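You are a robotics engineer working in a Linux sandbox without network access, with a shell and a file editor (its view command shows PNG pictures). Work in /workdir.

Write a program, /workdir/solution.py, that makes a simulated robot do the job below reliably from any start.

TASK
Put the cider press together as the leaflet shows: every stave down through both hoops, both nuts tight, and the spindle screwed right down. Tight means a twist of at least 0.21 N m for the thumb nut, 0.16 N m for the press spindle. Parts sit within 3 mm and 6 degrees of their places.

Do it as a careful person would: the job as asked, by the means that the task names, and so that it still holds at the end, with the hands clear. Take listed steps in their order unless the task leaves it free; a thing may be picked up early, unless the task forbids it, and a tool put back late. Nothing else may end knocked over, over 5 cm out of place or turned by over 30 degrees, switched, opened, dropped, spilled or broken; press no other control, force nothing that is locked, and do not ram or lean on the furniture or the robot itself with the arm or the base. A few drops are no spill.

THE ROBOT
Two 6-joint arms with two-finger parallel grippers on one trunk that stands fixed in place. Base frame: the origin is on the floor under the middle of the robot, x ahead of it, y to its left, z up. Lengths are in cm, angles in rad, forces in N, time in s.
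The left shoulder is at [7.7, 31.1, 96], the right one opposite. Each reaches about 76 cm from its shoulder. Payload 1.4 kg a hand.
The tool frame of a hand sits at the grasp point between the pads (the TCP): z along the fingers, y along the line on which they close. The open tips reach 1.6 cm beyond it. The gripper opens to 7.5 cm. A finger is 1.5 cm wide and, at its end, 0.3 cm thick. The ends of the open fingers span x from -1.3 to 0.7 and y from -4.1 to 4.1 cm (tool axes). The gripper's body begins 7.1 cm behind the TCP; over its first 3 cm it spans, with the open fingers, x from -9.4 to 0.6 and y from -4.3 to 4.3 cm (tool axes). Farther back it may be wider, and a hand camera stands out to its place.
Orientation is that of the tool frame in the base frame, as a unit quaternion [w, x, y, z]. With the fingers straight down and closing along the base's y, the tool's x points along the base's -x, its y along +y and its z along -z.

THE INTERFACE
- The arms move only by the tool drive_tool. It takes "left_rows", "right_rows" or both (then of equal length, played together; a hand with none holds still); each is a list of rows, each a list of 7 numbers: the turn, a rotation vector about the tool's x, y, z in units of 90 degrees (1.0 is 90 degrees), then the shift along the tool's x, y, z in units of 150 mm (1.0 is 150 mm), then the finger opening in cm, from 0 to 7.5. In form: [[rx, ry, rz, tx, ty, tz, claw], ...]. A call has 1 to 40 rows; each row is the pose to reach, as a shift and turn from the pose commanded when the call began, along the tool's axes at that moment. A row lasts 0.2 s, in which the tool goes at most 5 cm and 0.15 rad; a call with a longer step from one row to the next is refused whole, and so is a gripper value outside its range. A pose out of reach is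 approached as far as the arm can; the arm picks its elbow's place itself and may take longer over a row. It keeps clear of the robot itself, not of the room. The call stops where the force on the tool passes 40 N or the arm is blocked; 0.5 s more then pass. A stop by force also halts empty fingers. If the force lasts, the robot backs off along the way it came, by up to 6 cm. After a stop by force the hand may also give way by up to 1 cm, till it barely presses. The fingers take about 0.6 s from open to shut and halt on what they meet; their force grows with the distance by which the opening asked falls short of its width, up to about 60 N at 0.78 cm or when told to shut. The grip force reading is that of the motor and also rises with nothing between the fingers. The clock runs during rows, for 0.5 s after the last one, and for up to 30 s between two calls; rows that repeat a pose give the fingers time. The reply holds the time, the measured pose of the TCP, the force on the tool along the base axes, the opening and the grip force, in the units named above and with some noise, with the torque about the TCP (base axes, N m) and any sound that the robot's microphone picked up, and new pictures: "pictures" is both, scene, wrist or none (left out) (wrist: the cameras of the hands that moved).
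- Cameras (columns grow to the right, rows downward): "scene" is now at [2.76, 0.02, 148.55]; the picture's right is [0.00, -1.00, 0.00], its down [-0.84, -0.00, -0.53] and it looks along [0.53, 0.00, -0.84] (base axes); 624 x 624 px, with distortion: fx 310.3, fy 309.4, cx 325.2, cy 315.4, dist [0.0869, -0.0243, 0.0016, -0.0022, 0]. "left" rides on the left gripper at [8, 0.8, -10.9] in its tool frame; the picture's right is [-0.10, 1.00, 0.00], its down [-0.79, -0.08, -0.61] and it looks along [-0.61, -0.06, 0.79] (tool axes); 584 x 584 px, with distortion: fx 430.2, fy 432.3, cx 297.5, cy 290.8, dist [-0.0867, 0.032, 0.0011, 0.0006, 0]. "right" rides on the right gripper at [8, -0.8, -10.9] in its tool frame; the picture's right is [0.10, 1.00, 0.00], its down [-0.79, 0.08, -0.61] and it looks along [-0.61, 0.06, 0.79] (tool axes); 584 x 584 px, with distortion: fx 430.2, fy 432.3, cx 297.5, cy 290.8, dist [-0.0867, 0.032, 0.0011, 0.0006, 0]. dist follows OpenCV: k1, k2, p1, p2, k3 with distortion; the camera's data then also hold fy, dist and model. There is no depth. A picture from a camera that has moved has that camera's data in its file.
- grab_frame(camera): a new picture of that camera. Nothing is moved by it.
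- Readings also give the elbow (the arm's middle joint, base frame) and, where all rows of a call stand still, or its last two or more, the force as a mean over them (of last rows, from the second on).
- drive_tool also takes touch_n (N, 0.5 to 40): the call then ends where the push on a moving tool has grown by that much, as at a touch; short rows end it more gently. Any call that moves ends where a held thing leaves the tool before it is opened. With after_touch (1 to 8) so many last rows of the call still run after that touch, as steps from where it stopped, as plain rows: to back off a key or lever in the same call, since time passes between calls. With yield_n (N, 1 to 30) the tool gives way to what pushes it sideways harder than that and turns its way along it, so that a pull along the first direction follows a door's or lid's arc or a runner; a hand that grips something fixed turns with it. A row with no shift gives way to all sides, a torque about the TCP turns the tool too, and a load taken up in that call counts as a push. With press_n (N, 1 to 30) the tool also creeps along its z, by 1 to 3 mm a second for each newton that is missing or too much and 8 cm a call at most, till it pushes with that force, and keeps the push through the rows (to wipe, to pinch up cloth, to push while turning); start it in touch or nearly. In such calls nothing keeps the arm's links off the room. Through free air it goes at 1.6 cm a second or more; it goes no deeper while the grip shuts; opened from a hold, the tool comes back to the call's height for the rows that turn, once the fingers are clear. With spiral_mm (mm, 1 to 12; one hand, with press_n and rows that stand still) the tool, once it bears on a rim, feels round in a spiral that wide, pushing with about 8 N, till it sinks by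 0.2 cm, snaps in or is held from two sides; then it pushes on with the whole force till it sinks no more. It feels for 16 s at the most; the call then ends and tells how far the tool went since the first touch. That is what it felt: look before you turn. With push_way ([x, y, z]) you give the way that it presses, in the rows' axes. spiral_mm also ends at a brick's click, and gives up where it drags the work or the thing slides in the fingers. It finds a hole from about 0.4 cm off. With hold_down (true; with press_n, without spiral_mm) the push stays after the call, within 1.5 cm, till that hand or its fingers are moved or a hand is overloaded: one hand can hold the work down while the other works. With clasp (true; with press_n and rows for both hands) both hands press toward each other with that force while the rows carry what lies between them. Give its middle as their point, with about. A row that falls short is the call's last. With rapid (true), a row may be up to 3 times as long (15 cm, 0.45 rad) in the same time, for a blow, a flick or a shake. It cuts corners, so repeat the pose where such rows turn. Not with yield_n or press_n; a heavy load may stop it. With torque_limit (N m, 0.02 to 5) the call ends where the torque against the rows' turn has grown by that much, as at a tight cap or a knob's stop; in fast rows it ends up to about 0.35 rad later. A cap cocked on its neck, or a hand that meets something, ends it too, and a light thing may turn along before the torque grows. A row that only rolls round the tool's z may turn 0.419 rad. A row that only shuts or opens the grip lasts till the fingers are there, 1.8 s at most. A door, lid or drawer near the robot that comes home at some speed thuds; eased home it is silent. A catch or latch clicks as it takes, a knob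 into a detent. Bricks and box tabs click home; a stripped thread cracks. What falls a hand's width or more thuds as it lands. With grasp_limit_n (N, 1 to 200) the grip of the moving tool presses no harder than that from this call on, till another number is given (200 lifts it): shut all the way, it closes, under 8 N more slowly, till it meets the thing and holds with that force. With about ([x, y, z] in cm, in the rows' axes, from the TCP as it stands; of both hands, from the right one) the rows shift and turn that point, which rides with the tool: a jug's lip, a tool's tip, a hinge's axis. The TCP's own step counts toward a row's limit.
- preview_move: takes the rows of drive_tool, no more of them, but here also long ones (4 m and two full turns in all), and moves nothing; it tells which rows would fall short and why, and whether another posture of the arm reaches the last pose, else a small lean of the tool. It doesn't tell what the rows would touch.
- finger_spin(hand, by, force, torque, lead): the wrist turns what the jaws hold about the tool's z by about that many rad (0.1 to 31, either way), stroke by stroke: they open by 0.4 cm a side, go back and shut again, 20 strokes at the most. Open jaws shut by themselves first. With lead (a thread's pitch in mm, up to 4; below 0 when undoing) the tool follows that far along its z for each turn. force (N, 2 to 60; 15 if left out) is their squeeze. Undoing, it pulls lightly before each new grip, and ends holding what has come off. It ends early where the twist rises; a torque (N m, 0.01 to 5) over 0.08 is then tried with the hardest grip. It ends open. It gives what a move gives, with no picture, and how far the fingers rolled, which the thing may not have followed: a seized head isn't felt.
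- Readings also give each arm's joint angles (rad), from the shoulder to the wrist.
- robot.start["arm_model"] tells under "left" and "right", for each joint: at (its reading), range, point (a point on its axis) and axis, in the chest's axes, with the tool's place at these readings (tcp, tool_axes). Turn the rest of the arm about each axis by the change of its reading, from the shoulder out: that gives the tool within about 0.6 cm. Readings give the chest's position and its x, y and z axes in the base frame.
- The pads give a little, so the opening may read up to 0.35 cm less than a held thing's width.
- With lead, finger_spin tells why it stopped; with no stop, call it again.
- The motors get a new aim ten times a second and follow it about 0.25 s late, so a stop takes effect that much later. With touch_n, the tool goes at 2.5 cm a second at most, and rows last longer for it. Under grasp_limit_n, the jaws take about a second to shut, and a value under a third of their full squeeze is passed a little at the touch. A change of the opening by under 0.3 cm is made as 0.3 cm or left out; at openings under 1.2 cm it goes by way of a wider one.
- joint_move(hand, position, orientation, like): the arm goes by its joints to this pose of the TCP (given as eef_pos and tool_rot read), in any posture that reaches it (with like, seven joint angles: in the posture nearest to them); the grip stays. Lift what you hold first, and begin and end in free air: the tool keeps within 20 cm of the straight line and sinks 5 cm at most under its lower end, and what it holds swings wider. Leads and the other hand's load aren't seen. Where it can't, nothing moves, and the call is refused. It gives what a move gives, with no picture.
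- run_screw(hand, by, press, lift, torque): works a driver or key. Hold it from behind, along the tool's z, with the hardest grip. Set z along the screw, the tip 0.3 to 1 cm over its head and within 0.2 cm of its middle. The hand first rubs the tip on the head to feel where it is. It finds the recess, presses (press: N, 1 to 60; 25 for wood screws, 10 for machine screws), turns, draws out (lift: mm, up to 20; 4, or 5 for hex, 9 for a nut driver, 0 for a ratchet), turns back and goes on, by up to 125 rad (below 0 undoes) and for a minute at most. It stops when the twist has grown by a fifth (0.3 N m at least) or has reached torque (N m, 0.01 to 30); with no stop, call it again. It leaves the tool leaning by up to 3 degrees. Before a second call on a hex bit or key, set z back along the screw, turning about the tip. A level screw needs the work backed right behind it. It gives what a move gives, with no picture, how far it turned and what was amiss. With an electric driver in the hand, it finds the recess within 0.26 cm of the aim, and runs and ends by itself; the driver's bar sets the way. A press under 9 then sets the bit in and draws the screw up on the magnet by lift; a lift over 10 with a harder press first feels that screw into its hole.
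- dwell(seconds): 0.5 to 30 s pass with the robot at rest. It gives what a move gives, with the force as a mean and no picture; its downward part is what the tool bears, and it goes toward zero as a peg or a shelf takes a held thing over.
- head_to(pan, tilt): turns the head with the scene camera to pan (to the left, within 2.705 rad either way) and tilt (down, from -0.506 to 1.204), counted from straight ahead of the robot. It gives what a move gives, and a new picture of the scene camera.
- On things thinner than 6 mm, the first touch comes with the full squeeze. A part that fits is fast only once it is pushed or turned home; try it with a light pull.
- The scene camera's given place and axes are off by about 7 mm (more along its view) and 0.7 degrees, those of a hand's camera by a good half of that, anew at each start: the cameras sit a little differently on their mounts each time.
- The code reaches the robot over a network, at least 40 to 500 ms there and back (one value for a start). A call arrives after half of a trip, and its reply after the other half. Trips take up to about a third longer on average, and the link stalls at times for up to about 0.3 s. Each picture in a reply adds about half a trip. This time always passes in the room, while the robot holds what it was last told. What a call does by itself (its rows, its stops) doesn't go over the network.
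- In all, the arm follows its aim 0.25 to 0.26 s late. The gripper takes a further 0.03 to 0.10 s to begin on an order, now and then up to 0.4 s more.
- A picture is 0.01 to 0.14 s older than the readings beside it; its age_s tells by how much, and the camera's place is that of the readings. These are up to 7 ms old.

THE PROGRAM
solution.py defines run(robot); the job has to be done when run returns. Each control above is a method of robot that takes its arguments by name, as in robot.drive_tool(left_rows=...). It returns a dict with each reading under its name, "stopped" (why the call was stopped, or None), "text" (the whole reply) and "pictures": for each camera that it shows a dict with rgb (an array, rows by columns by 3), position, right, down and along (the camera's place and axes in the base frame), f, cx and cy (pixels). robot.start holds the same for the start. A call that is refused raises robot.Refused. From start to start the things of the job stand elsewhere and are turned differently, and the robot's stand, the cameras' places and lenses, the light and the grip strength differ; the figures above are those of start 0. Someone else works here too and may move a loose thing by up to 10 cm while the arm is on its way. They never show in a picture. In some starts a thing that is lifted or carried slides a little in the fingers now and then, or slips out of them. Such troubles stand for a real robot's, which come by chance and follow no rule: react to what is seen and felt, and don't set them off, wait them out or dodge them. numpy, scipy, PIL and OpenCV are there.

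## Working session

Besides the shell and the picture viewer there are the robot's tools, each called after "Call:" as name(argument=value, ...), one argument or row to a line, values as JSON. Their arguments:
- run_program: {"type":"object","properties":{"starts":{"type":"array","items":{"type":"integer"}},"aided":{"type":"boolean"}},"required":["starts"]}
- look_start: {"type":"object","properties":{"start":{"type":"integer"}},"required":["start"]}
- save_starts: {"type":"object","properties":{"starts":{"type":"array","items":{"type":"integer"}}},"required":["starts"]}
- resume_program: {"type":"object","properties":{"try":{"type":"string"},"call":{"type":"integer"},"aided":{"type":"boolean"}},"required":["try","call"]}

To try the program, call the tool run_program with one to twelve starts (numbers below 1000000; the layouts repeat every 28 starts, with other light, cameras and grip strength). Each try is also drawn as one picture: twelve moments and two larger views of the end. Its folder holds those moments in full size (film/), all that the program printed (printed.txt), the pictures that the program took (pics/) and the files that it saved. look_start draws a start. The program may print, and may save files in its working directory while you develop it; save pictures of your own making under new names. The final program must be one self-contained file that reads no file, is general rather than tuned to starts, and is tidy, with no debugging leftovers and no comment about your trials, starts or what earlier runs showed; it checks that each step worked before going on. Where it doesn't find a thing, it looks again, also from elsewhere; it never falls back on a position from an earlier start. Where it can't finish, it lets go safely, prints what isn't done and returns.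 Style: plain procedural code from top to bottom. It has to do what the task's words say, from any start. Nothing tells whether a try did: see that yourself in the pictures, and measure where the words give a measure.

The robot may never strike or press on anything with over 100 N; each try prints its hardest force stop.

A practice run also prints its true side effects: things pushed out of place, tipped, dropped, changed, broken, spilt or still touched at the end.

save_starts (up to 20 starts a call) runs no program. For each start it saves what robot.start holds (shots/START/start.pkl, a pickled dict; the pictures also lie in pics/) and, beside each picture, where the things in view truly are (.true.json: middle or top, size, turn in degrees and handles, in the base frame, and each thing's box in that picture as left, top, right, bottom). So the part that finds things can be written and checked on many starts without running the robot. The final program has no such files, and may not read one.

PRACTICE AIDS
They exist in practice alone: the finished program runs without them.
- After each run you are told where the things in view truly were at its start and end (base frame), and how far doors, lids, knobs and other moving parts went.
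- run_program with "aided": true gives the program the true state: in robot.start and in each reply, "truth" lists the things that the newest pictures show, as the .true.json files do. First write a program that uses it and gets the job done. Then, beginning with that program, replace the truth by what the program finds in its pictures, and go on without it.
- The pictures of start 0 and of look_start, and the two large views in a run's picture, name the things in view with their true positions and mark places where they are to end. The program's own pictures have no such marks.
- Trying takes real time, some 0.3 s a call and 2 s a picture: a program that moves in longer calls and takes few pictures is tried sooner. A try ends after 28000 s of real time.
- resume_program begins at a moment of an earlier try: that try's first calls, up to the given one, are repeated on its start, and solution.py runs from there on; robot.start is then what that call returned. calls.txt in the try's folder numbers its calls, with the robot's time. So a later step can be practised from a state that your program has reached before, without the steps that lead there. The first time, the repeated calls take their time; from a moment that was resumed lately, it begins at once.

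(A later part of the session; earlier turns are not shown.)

View /workdir/v/a.png

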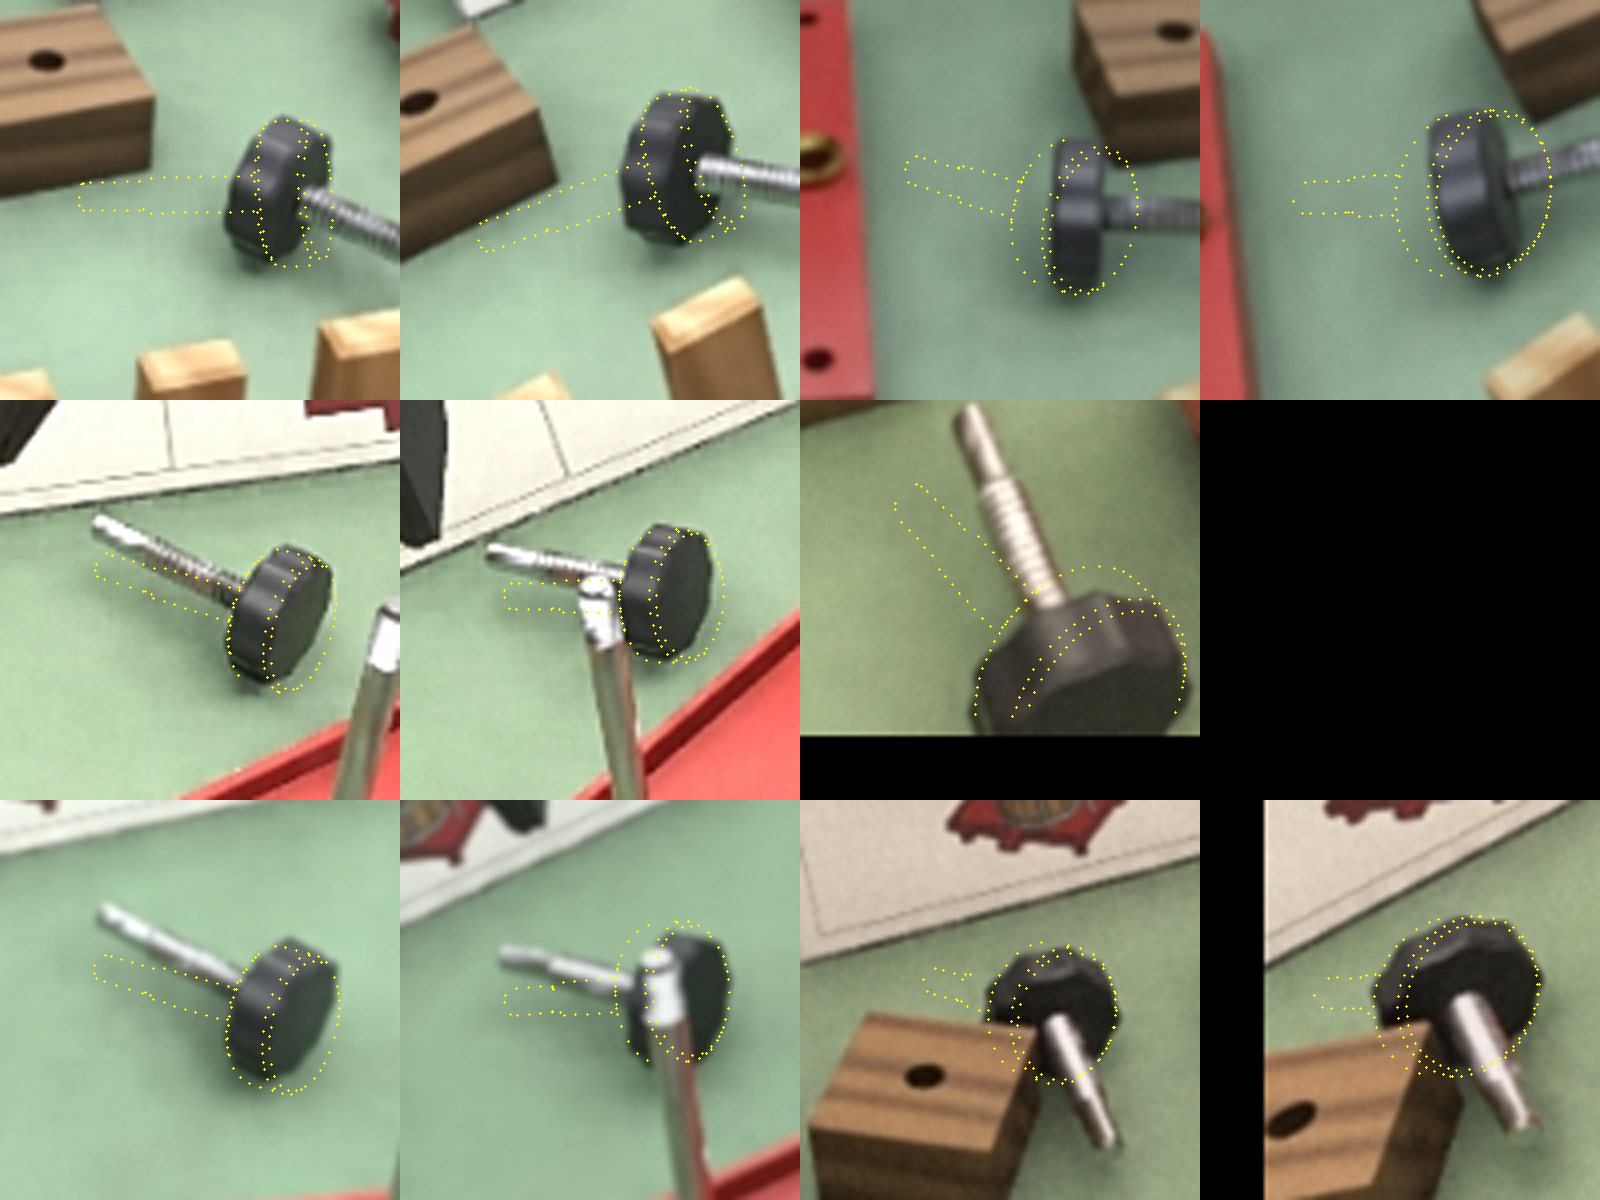

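```bash
cd /workdir && ls && wc -l p/*.py
```

```text
ba0.py
ba1.py
ba2.py
ba3.py
ba4.py
ba_cams.pkl
ba_state.pkl
crop.py
d
f
fake.py
fb.pkl
fb.py
mk.sh
mont.py
montage.py
off.py
p
pics
runs
shots
solution.py
src
start0
t1.py
t2.py
t3.py
t4.py
t5.py
t6.py
t7.py
v
v1.py
  163 p/01_geometry.py
  163 p/02_shapes.py
  195 p/03_edges.py
  226 p/04_belief.py
  207 p/05_moves.py
  212 p/06_find.py
  130 p/07_plan.py
  151 p/08_work.py
   59 p/dev.py
   37 p/x1.py
   56 p/x2.py
   16 p/x3.py
 1615 total
```

```bash
cd /workdir && cat p/01_geometry.py p/02_shapes.py
```

```text
"""Assembles the cider press with both arms.

Lengths are in cm, angles in rad, and a pose is a 4 x 4 matrix. Every part is known as a few convex solids. Their edges are
fitted to the pictures, and one Kalman filter keeps the parts' poses together with the errors of the arms and cameras.
"""
import cv2
import numpy as np
from scipy.sparse.csgraph import dijkstra
from scipy.spatial import ConvexHull
from scipy.spatial.transform import Rotation

HANDS = ('left', 'right')
OTHER = {'left': 'right', 'right': 'left'}
SIDE = {'left': 1, 'right': -1}
EX, EY, UP = np.eye(3)
TABLE = 74.
RANDOM = np.random.default_rng(0)
NOW = {}


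# ---------------------------------------------------------------- geometry

def norm(v):
    return np.linalg.norm(v, axis=-1)


def unit(v):
    return v / (norm(v)[..., None] + 1e-12)


def rot(v):
    """Rotation matrices of rotation vectors."""
    v = np.asarray(v, float)
    half = norm(v)[..., None, None] / (2 * np.pi)
    K = np.cross(np.eye(3), v[..., None, :])
    return np.eye(3) + np.sinc(2 * half) * K + .5 * np.sinc(half) ** 2 * K @ K


def turn(axis, angle):
    return rot(np.multiply.outer(angle, axis))


def rotvec(R):
    return Rotation.from_matrix(R).as_rotvec()


def pose(R=np.eye(3), p=np.zeros(3)):
    T = np.zeros(np.broadcast_shapes(R.shape[:-2], np.shape(p)[:-1]) + (4, 4))
    T[..., :3, :3], T[..., :3, 3], T[..., 3, 3] = R, p, 1
    return T


def inv(T):
    return np.linalg.inv(T)


def carried(T, points):
    """Points given in the frames T, in the outer frame."""
    return np.asarray(points, float) @ np.swapaxes(T[..., :3, :3], -1, -2) + T[..., None, :3, 3]


def shifted(T, by):
    return pose(T[..., :3, :3], T[..., :3, 3] + by)


def raised(T, by):
    return shifted(T, np.multiply.outer(by, UP))


def backed(T, by):
    return shifted(T, -by * T[..., :3, 2])


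def twisted(T, d):
    """T shifted by d[:3] and turned by d[3:] about its own origin, along the outer axes."""
    return pose(rot(d[..., 3:]) @ T[..., :3, :3], T[..., :3, 3] + d[..., :3])


def twist_to(A, B):
    return np.r_[B[:3, 3] - A[:3, 3], rotvec(B[:3, :3] @ A[:3, :3].T)]


def twist_at(origin, point):
    """Turns a twist about origin into the same twist about point."""
    M = np.eye(6)
    M[:3, 3:] = np.cross(np.eye(3), origin - point)
    return M


def both(R):
    return np.kron(np.eye(2), R)


def heading(v):
    return np.arctan2(v[..., 1], v[..., 0])


def wrapped(a, period=2 * np.pi):
    return (a + period / 2) % period - period / 2


def leaning(towards, tilt):
    """Tool axes with the fingers leaning from straight down towards a heading; they close level."""
    return turn(UP, towards) @ turn(EY, -np.asarray(tilt)) @ np.diag([-1., 1, -1])


def grid(*ranges):
    return [a.ravel() for a in np.meshgrid(*ranges, indexing='ij')]


# ---------------------------------------------------------------- the arms

SHOULDER = {hand: np.array([6., 30. * SIDE[hand], 96.]) for hand in HANDS}
LINKS = np.array([26.4, 25.224, 7.4])
ELBOW_KINK = .2402
TCP = np.array([4.4, 0, 16.63])
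LIMITS = np.array([[-2.58, 2.58], [-1.535, 2.059], [.42, 3.054], [-1.535, 1.535], [-1.25, 1.25], [-2.059, 2.059]])
TIPS = 1.57


def chain(hand, q):
    """For joint angles q: the places of shoulder, elbow and both wrist joints, the wrist link's axes, and the tool's pose."""
    lean = np.cumsum(q[..., 1:4], -1) - [0, ELBOW_KINK, 0]
    base = turn(UP, q[..., 0])
    out = np.cumsum(np.insert(LINKS * np.sin(lean), 0, 2, -1), -1)
    high = np.cumsum(np.insert(LINKS * np.cos(lean), 0, 0, -1), -1)
    points = SHOULDER[hand] + out[..., None] * base[..., None, :, 0] + high[..., None] * UP
    wrist = base @ turn(EY, lean[..., 2])
    R = wrist @ turn(EX, q[..., 4]) @ turn(UP, q[..., 5])
    return points, wrist, pose(R, points[..., 3, :] + R @ TCP)


def forward(hand, q):
    return chain(hand, q)[2]


def inverse(hand, T):
    """Joint angles for tool poses; beyond reach the elbow's angle falls below its limit."""
    R = T[..., :3, :3]
    w = T[..., :3, 3] - R @ TCP - SHOULDER[hand]
    M = turn(UP, -heading(w)) @ R
    pitch = np.arctan2(M[..., 0, 2], M[..., 2, 2]) % (2 * np.pi)
    out, high = norm(w[..., :2]) - 2 - LINKS[2] * np.sin(pitch), w[..., 2] - LINKS[2] * np.cos(pitch)
    elbow = np.arccos(np.clip((out ** 2 + high ** 2 - LINKS[0] ** 2 - LINKS[1] ** 2) / (2 * LINKS[0] * LINKS[1]), -1, 1))
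    upper = np.arctan2(out, high) - np.arctan2(LINKS[1] * np.sin(elbow), LINKS[0] + LINKS[1] * np.cos(elbow))
    elbow = elbow + ELBOW_KINK
    return np.stack([heading(w), upper, elbow, pitch - upper - elbow, -np.arcsin(np.clip(M[..., 1, 2], -1, 1)),
                     np.arctan2(M[..., 1, 0], M[..., 1, 1])], -1)


def slack(q):
    """How far joint angles are from their limits."""
    return np.minimum(q - LIMITS[:, 0], LIMITS[:, 1] - q).min(-1)


def weight_torques(hand, q, load):
    """What the links and a load (kg) put on the four joints that bear them, in N m."""
    points, wrist, T = chain(hand, q)
    middles = (points[..., :-1, :] + points[..., 1:, :]) / 2
    centres = np.concatenate([middles, points[..., 3:, :] + 5 * T[..., None, :3, 2], T[..., None, :3, 3]], -2)
    masses = np.triu(np.tile([1.3, 1., .5, 1., load], (4, 1)))
    moments = masses @ centres - masses.sum(1)[:, None] * points
    return (np.cross(moments, -.0981 * UP) * np.swapaxes(wrist[..., [1, 1, 1, 0]], -1, -2)).sum(-1)


# ---------------------------------------------------------------- what the things look like

GREEN, RED, WOOD, BLACK, STEEL, BRASS, BROWN, HOLE, WHITE = range(9)
# brightness, red - green and blue - green of each paint, and how far its brightness can be trusted
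PAINT = np.array([[150, -30, -35, .5], [110, 140, -5, .2], [150, 45, -45, .2], [45, 0, 0, 1], [170, 0, 0, 0],
                  [150, 30, -110, .2], [90, 35, -30, .5], [25, 5, -5, 1], [210, 0, 0, .5]], float)
ROD, ROD_TOP, FLOOR, HOOP_TOP, SLOT = 8.5, 18., 3., 6.2, 5.
BEAM_TOP, BUSH_TOP, SHAFT, KNOB = 1.74, 2.3, 6.55, 2.32


def rect(x0, x1, y0, y1, z):
    return [[x0, y0, z], [x1, y0, z], [x1, y1, z], [x0, y1, z]]


def box(x0, x1, y0, y1, z0, z1):
    return rect(x0, x1, y0, y1, z0) + rect(x0, x1, y0, y1, z1)


def lathe(profile, x=0., y=0., n=20):
    k = 2 / (1 + np.cos(np.pi / n))
    return [[x + k * r * np.cos(a), y + k * r * np.sin(a), z] for r, z in profile for a in np.arange(n) * 2 * np.pi / n]


def tube(r, z0, z1, x=0., y=0., n=20):
    return lathe([(r, z0), (r, z1)], x, y, n)


def bore(r, z, x=0.):
    return tube(r, z - .01, z + .005, x, n=16)


def model(solids):
    """Joins convex solids [(points, paint)] into arrays of their corners, face planes and edges."""
    corners, planes, ends, normals, areas, count = [], [], [], [], [], 0
    for points, _ in solids:
        hull = ConvexHull(np.asarray(points, float))
        areas.append(hull.area)
        eq = hull.equations
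        face = np.argmax(eq[:, :3] @ eq[:, :3].T > 1 - 1e-7, axis=1)
        edges = np.array([(tri[(k + 1) % 3], tri[(k + 2) % 3], face[i], face[j]) for i, tri in enumerate(hull.simplices)
                          for k, j in enumerate(hull.neighbors[i]) if j > i and face[i] != face[j]])
        corners.append(hull.points)
        planes.append(eq[np.unique(face)])
        ends.append(edges[:, :2] + count)
        normals.append(eq[edges[:, 2:], :3])
        count += len(points)
    return dict(points=np.vstack(corners), npoints=np.array([len(c) for c in corners]), planes=np.vstack(planes),
                nplanes=np.array([len(p) for p in planes]), ends=np.vstack(ends), normals=np.vstack(normals),
                paint=np.array([paint for _, paint in solids]), corners=corners, areas=areas)


def pan_solids():
    red = [box(-11, 11, -8, 8, 2.4, FLOOR), box(-11, 11, 7.6, 8, FLOOR, 3.97), box(-1.5, 1.5, -10.8, -8, 2.4, FLOOR)]
    for s in (-1, 1):
        red += [box(s * 11, s * 10.6, -8, 8, FLOOR, 3.97), box(s * 11, s * 1.1, -8, -7.6, FLOOR, 3.97),
                box(s * 1.5, s * 1.1, -10.8, -8, FLOOR, 3.78)]
        red += [tube(.9, 0, 2.4, s * 9.26, y, 16) for y in (-6.25, 6.25)]
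    rods = [lathe([(.39, FLOOR), (.39, ROD_TOP - .1), (.3, ROD_TOP)], x, 0, 16) for x in (-ROD, ROD)]
    return [(p, RED) for p in red] + [(p, STEEL) for p in rods]


def hoop_solids():
    k = np.tan(np.pi / 10)

    def bar(near, far, z):
        return [[r, s * r * k, z] for r in (near, far) for s in (-1, 1)]

    def web(half, z):
        side = np.array([[4.23, half, z], [5.79, half, z]])
        return [*side, *(side * [1, -1, 1]) @ turn(UP, np.pi / 5).T, [5.79, 5.79 * k, z]]

    steel = []
    for low, top in ((0, 1.2), (5, HOOP_TOP)):
        sector = [bar(5.69, 6.02, low) + bar(5.69, 6.02, top - .1) + bar(5.79, 6.02, top),
                  bar(4.04, 4.33, low) + bar(4.04, 4.33, top - .1) + bar(4.04, 4.23, top),
                  web(1.23, low) + web(1.23, top - .1) + web(1.33, top)]
        steel += [np.array(p) @ turn(UP, i * np.pi / 5).T for i in range(10) for p in sector]
    steel += [np.array(box(5.83, 6.14, -.39, .39, 1.2, 5)) @ turn(UP, a).T for a in np.radians([54, 126, 234, 306])]
    steel += [box(s * 6.02, s * 9.8, -1.28, 1.28, 5.62, HOOP_TOP) for s in (-1, 1)]
    return [(p, STEEL) for p in steel] + [(bore(.49, HOOP_TOP, x), GREEN) for x in (-ROD, ROD)]


def finger_solids(s):
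    cuts = [rect(back, front, 0, s * thick, z) for z, back, front, thick in
            ((TIPS, -.57, .58, .3), (-1.2, -2.7, .62, .75), (-4.2, -5.4, .65, 2.))]
    return [(cuts[0] + cuts[1], BLACK), (cuts[1] + cuts[2], BLACK)]


def palm_solids(s):
    return [(box(-9.4, .8, -5.5, 5.5, -8.6, -5.9), BLACK), (tube(2.9, -19, -8.6, -4.4, n=10), BLACK),
            (box(-2, 8.2, -.7 + .5 * s, .7 + .5 * s, -12.9, -11.6), BLACK), (box(7.8, 10.4, .8 * s - 1.3, .8 * s + 1.3, -13.6, -11.4), BLACK)]


MODEL = {kind: model(solids) for kind, solids in dict(
    pan=pan_solids(),
    hoop=hoop_solids(),
    stave=[(box(-1.15, 1.15, -.6, .6, .2, 8.8) + box(-.95, .95, -.4, .4, 0, 9), WOOD)],
    rack=[(box(-12, 12, -4.8, 4.8, 0, 2.75), BROWN)],
    plunger=[(tube(3.9, 0, 1.5, n=32), WOOD), (tube(1.19, 1.5, 9.6), WOOD), (tube(1.19, 9.6, 10.5), STEEL)],
    sleeve=[(tube(.98, 0, 5.6), BLACK), (bore(.5, 5.6), HOLE), (bore(.5, .005), HOLE)],
    nut=[(lathe([(1.4, .5), (1.5, .6), (1.5, 1.5), (1.4, 1.6)], n=24), BRASS), (tube(1., 0, .5), BRASS), (bore(.46, 1.6), HOLE)],
    beam=[(box(-10, 10, -1.6, 1.6, 0, BEAM_TOP), RED), (tube(1.2, BEAM_TOP, BUSH_TOP), BRASS), (bore(.8, BUSH_TOP), HOLE),
          (bore(.49, BEAM_TOP, -ROD), HOLE), (bore(.49, BEAM_TOP, ROD), HOLE)],
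    spindle=[(lathe([(.37, 0), (.47, .1), (.47, 2.3)], n=16), STEEL), (tube(.58, 2.3, SHAFT, n=16), STEEL),
             (lathe([(2.15, SHAFT), (KNOB, SHAFT + .15), (KNOB, SHAFT + 1.4), (2.15, SHAFT + 1.56)], n=24), BLACK)],
    block=[(box(-3, 3, -3, 3, 0, 3.3), BROWN), (bore(.66, 3.3), HOLE)],
    leaflet=[(np.array(box(0, .3, -20.8, 20.8, 0, 29.4)) @ turn(EY, .515).T, WHITE)],
    trunk=[(box(-8, 17.5, -44, 44, 70, 86), BLACK)] + [(tube(6.5, 86, 101, 6, y, 8), BLACK) for y in (-30, 30)],
    wrist=[(box(-9.5, -2.9, -3, 3, -3, 3), BLACK), (box(-6, 3.3, -3.3, 3.3, -10.7, -3), BLACK)],
    link=[(box(-3.6, 3.6, -3.4, 3.4, -2, 26), WHITE)]).items()}
FINGER = {s: model(finger_solids(s)) for s in (-1, 1)}
KNUCKLE = {s: model([(box(-7, .7, 0, s * 2.3, -6.8, -4.2), BLACK)]) for s in (-1, 1)}
PALM = {hand: model(palm_solids(SIDE[hand])) for hand in HANDS}
ROUND = ('plunger', 'sleeve', 'nut', 'spindle')
MASS = dict(hoop=.4, stave=.02, plunger=.1, sleeve=.03, beam=.3, nut=.06, spindle=.06)

# For keeping clear, a thing is a few upright prisms: x, y, bottom, top, half length, half width, corner radius, wall.
BULK = {kind: np.array([[*p, 0, 0][:7] + [p[7] if len(p) > 7 else 99] for p in prisms], float) for kind, prisms in dict(
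    pan=[(0, 0, 0, FLOOR, 11, 8), (0, 0, FLOOR, 4, 11, 8, 0, .4), (0, -9.4, 2.4, 3.8, 1.5, 1.4),
         (-ROD, 0, FLOOR, ROD_TOP, 0, 0, .4), (ROD, 0, FLOOR, ROD_TOP, 0, 0, .4)],
    hoop=[(0, 0, 0, HOOP_TOP, 0, 0, 6.15, 2.05), (-7.9, 0, 5.6, HOOP_TOP, 1.9, 1.3), (7.9, 0, 5.6, HOOP_TOP, 1.9, 1.3)],
    stave=[(0, 0, 0, 9, 1.15, .6)],
    rack=[(0, 0, 0, 2.75, 12, 4.8)],
    plunger=[(0, 0, 0, 1.5, 0, 0, 3.9), (0, 0, 1.5, 10.5, 0, 0, 1.2)],
    sleeve=[(0, 0, 0, 5.6, 0, 0, 1)],
    nut=[(0, 0, 0, 1.6, 0, 0, 1.5)],
    beam=[(0, 0, 0, BEAM_TOP, 10, 1.6), (0, 0, BEAM_TOP, BUSH_TOP, 0, 0, 1.2)],
    spindle=[(0, 0, 0, SHAFT, 0, 0, .6), (0, 0, SHAFT, SHAFT + 1.56, 0, 0, KNOB)],
    block=[(0, 0, 0, 3.3, 3, 3)],
    leaflet=[(x, 0, 0, top, 2.5, 21) for x, top in ((2.5, 9), (7.5, 18), (12.5, 26))],
    trunk=[(5, 0, 0, 87, 12.5, 44), (-2.5, 0, 0, 160, 0, 0, 4.5)]).items()}


def skin(prisms, step=1.5):
    """Points spread over the sides of prisms."""
    points = []
    for x, y, bottom, top, a, b, r, _ in prisms:
        if r:
            ring = r * turn(UP, np.linspace(0, 2 * np.pi, int(2 * np.pi * r / step) + 4, endpoint=False))[:, :2, 0]
        else:
            ring = np.transpose(grid(np.linspace(-a, a, int(2 * a / step) + 2), np.linspace(-b, b, int(2 * b / step) + 2)))
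            ring = ring[(np.abs(ring) == [a, b]).any(1)]
        points += [[x + u, y + v, z] for u, v in ring for z in np.linspace(bottom, top, int((top - bottom) / step / 1.5) + 2)]
    return np.array(points)


def hand_balls(hand):
    """Balls that fill a hand, in its tool frame: x, y, z, radius, and the side to which the opening moves them."""
    balls = []
    for z, back, r in ((1.42, -.6, .16), (.8, -1.15, .21), (0, -1.8, .28), (-.8, -2.4, .35), (-1.7, -3.15, .48),
                       (-2.7, -4.1, .7), (-3.8, -5.1, .95), (-5.2, -7.2, 1.15), (-6.2, -9.4, 1.15)):
        for x in np.linspace(back + r, .62 - r, int((.62 - back - 2 * r) / max(.9, 1.8 * r)) + 2):
            balls += [(x, s * r, z, r, s) for s in (-1, 1)]
    balls += [(x, y, -7.4, 1.45, 0) for x, y in zip(*grid(np.linspace(-8.1, -.5, 4), np.linspace(-3.8, 3.8, 4)))]
    balls += [(-4.4, 0, z, 3.2, 0) for z in (-10.5, -13.5, -16.6)]
    balls += [(x, .5 * SIDE[hand], -12.2, 1., 0) for x in np.arange(-1, 7.5, 1.3)]
    return np.array(balls + [(8.9, .8 * SIDE[hand], -12.2, 2., 0)])


SKIN = {kind: skin(prisms) for kind, prisms in BULK.items() if kind != 'trunk'}
BALLS = {hand: hand_balls(hand) for hand in HANDS}
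```

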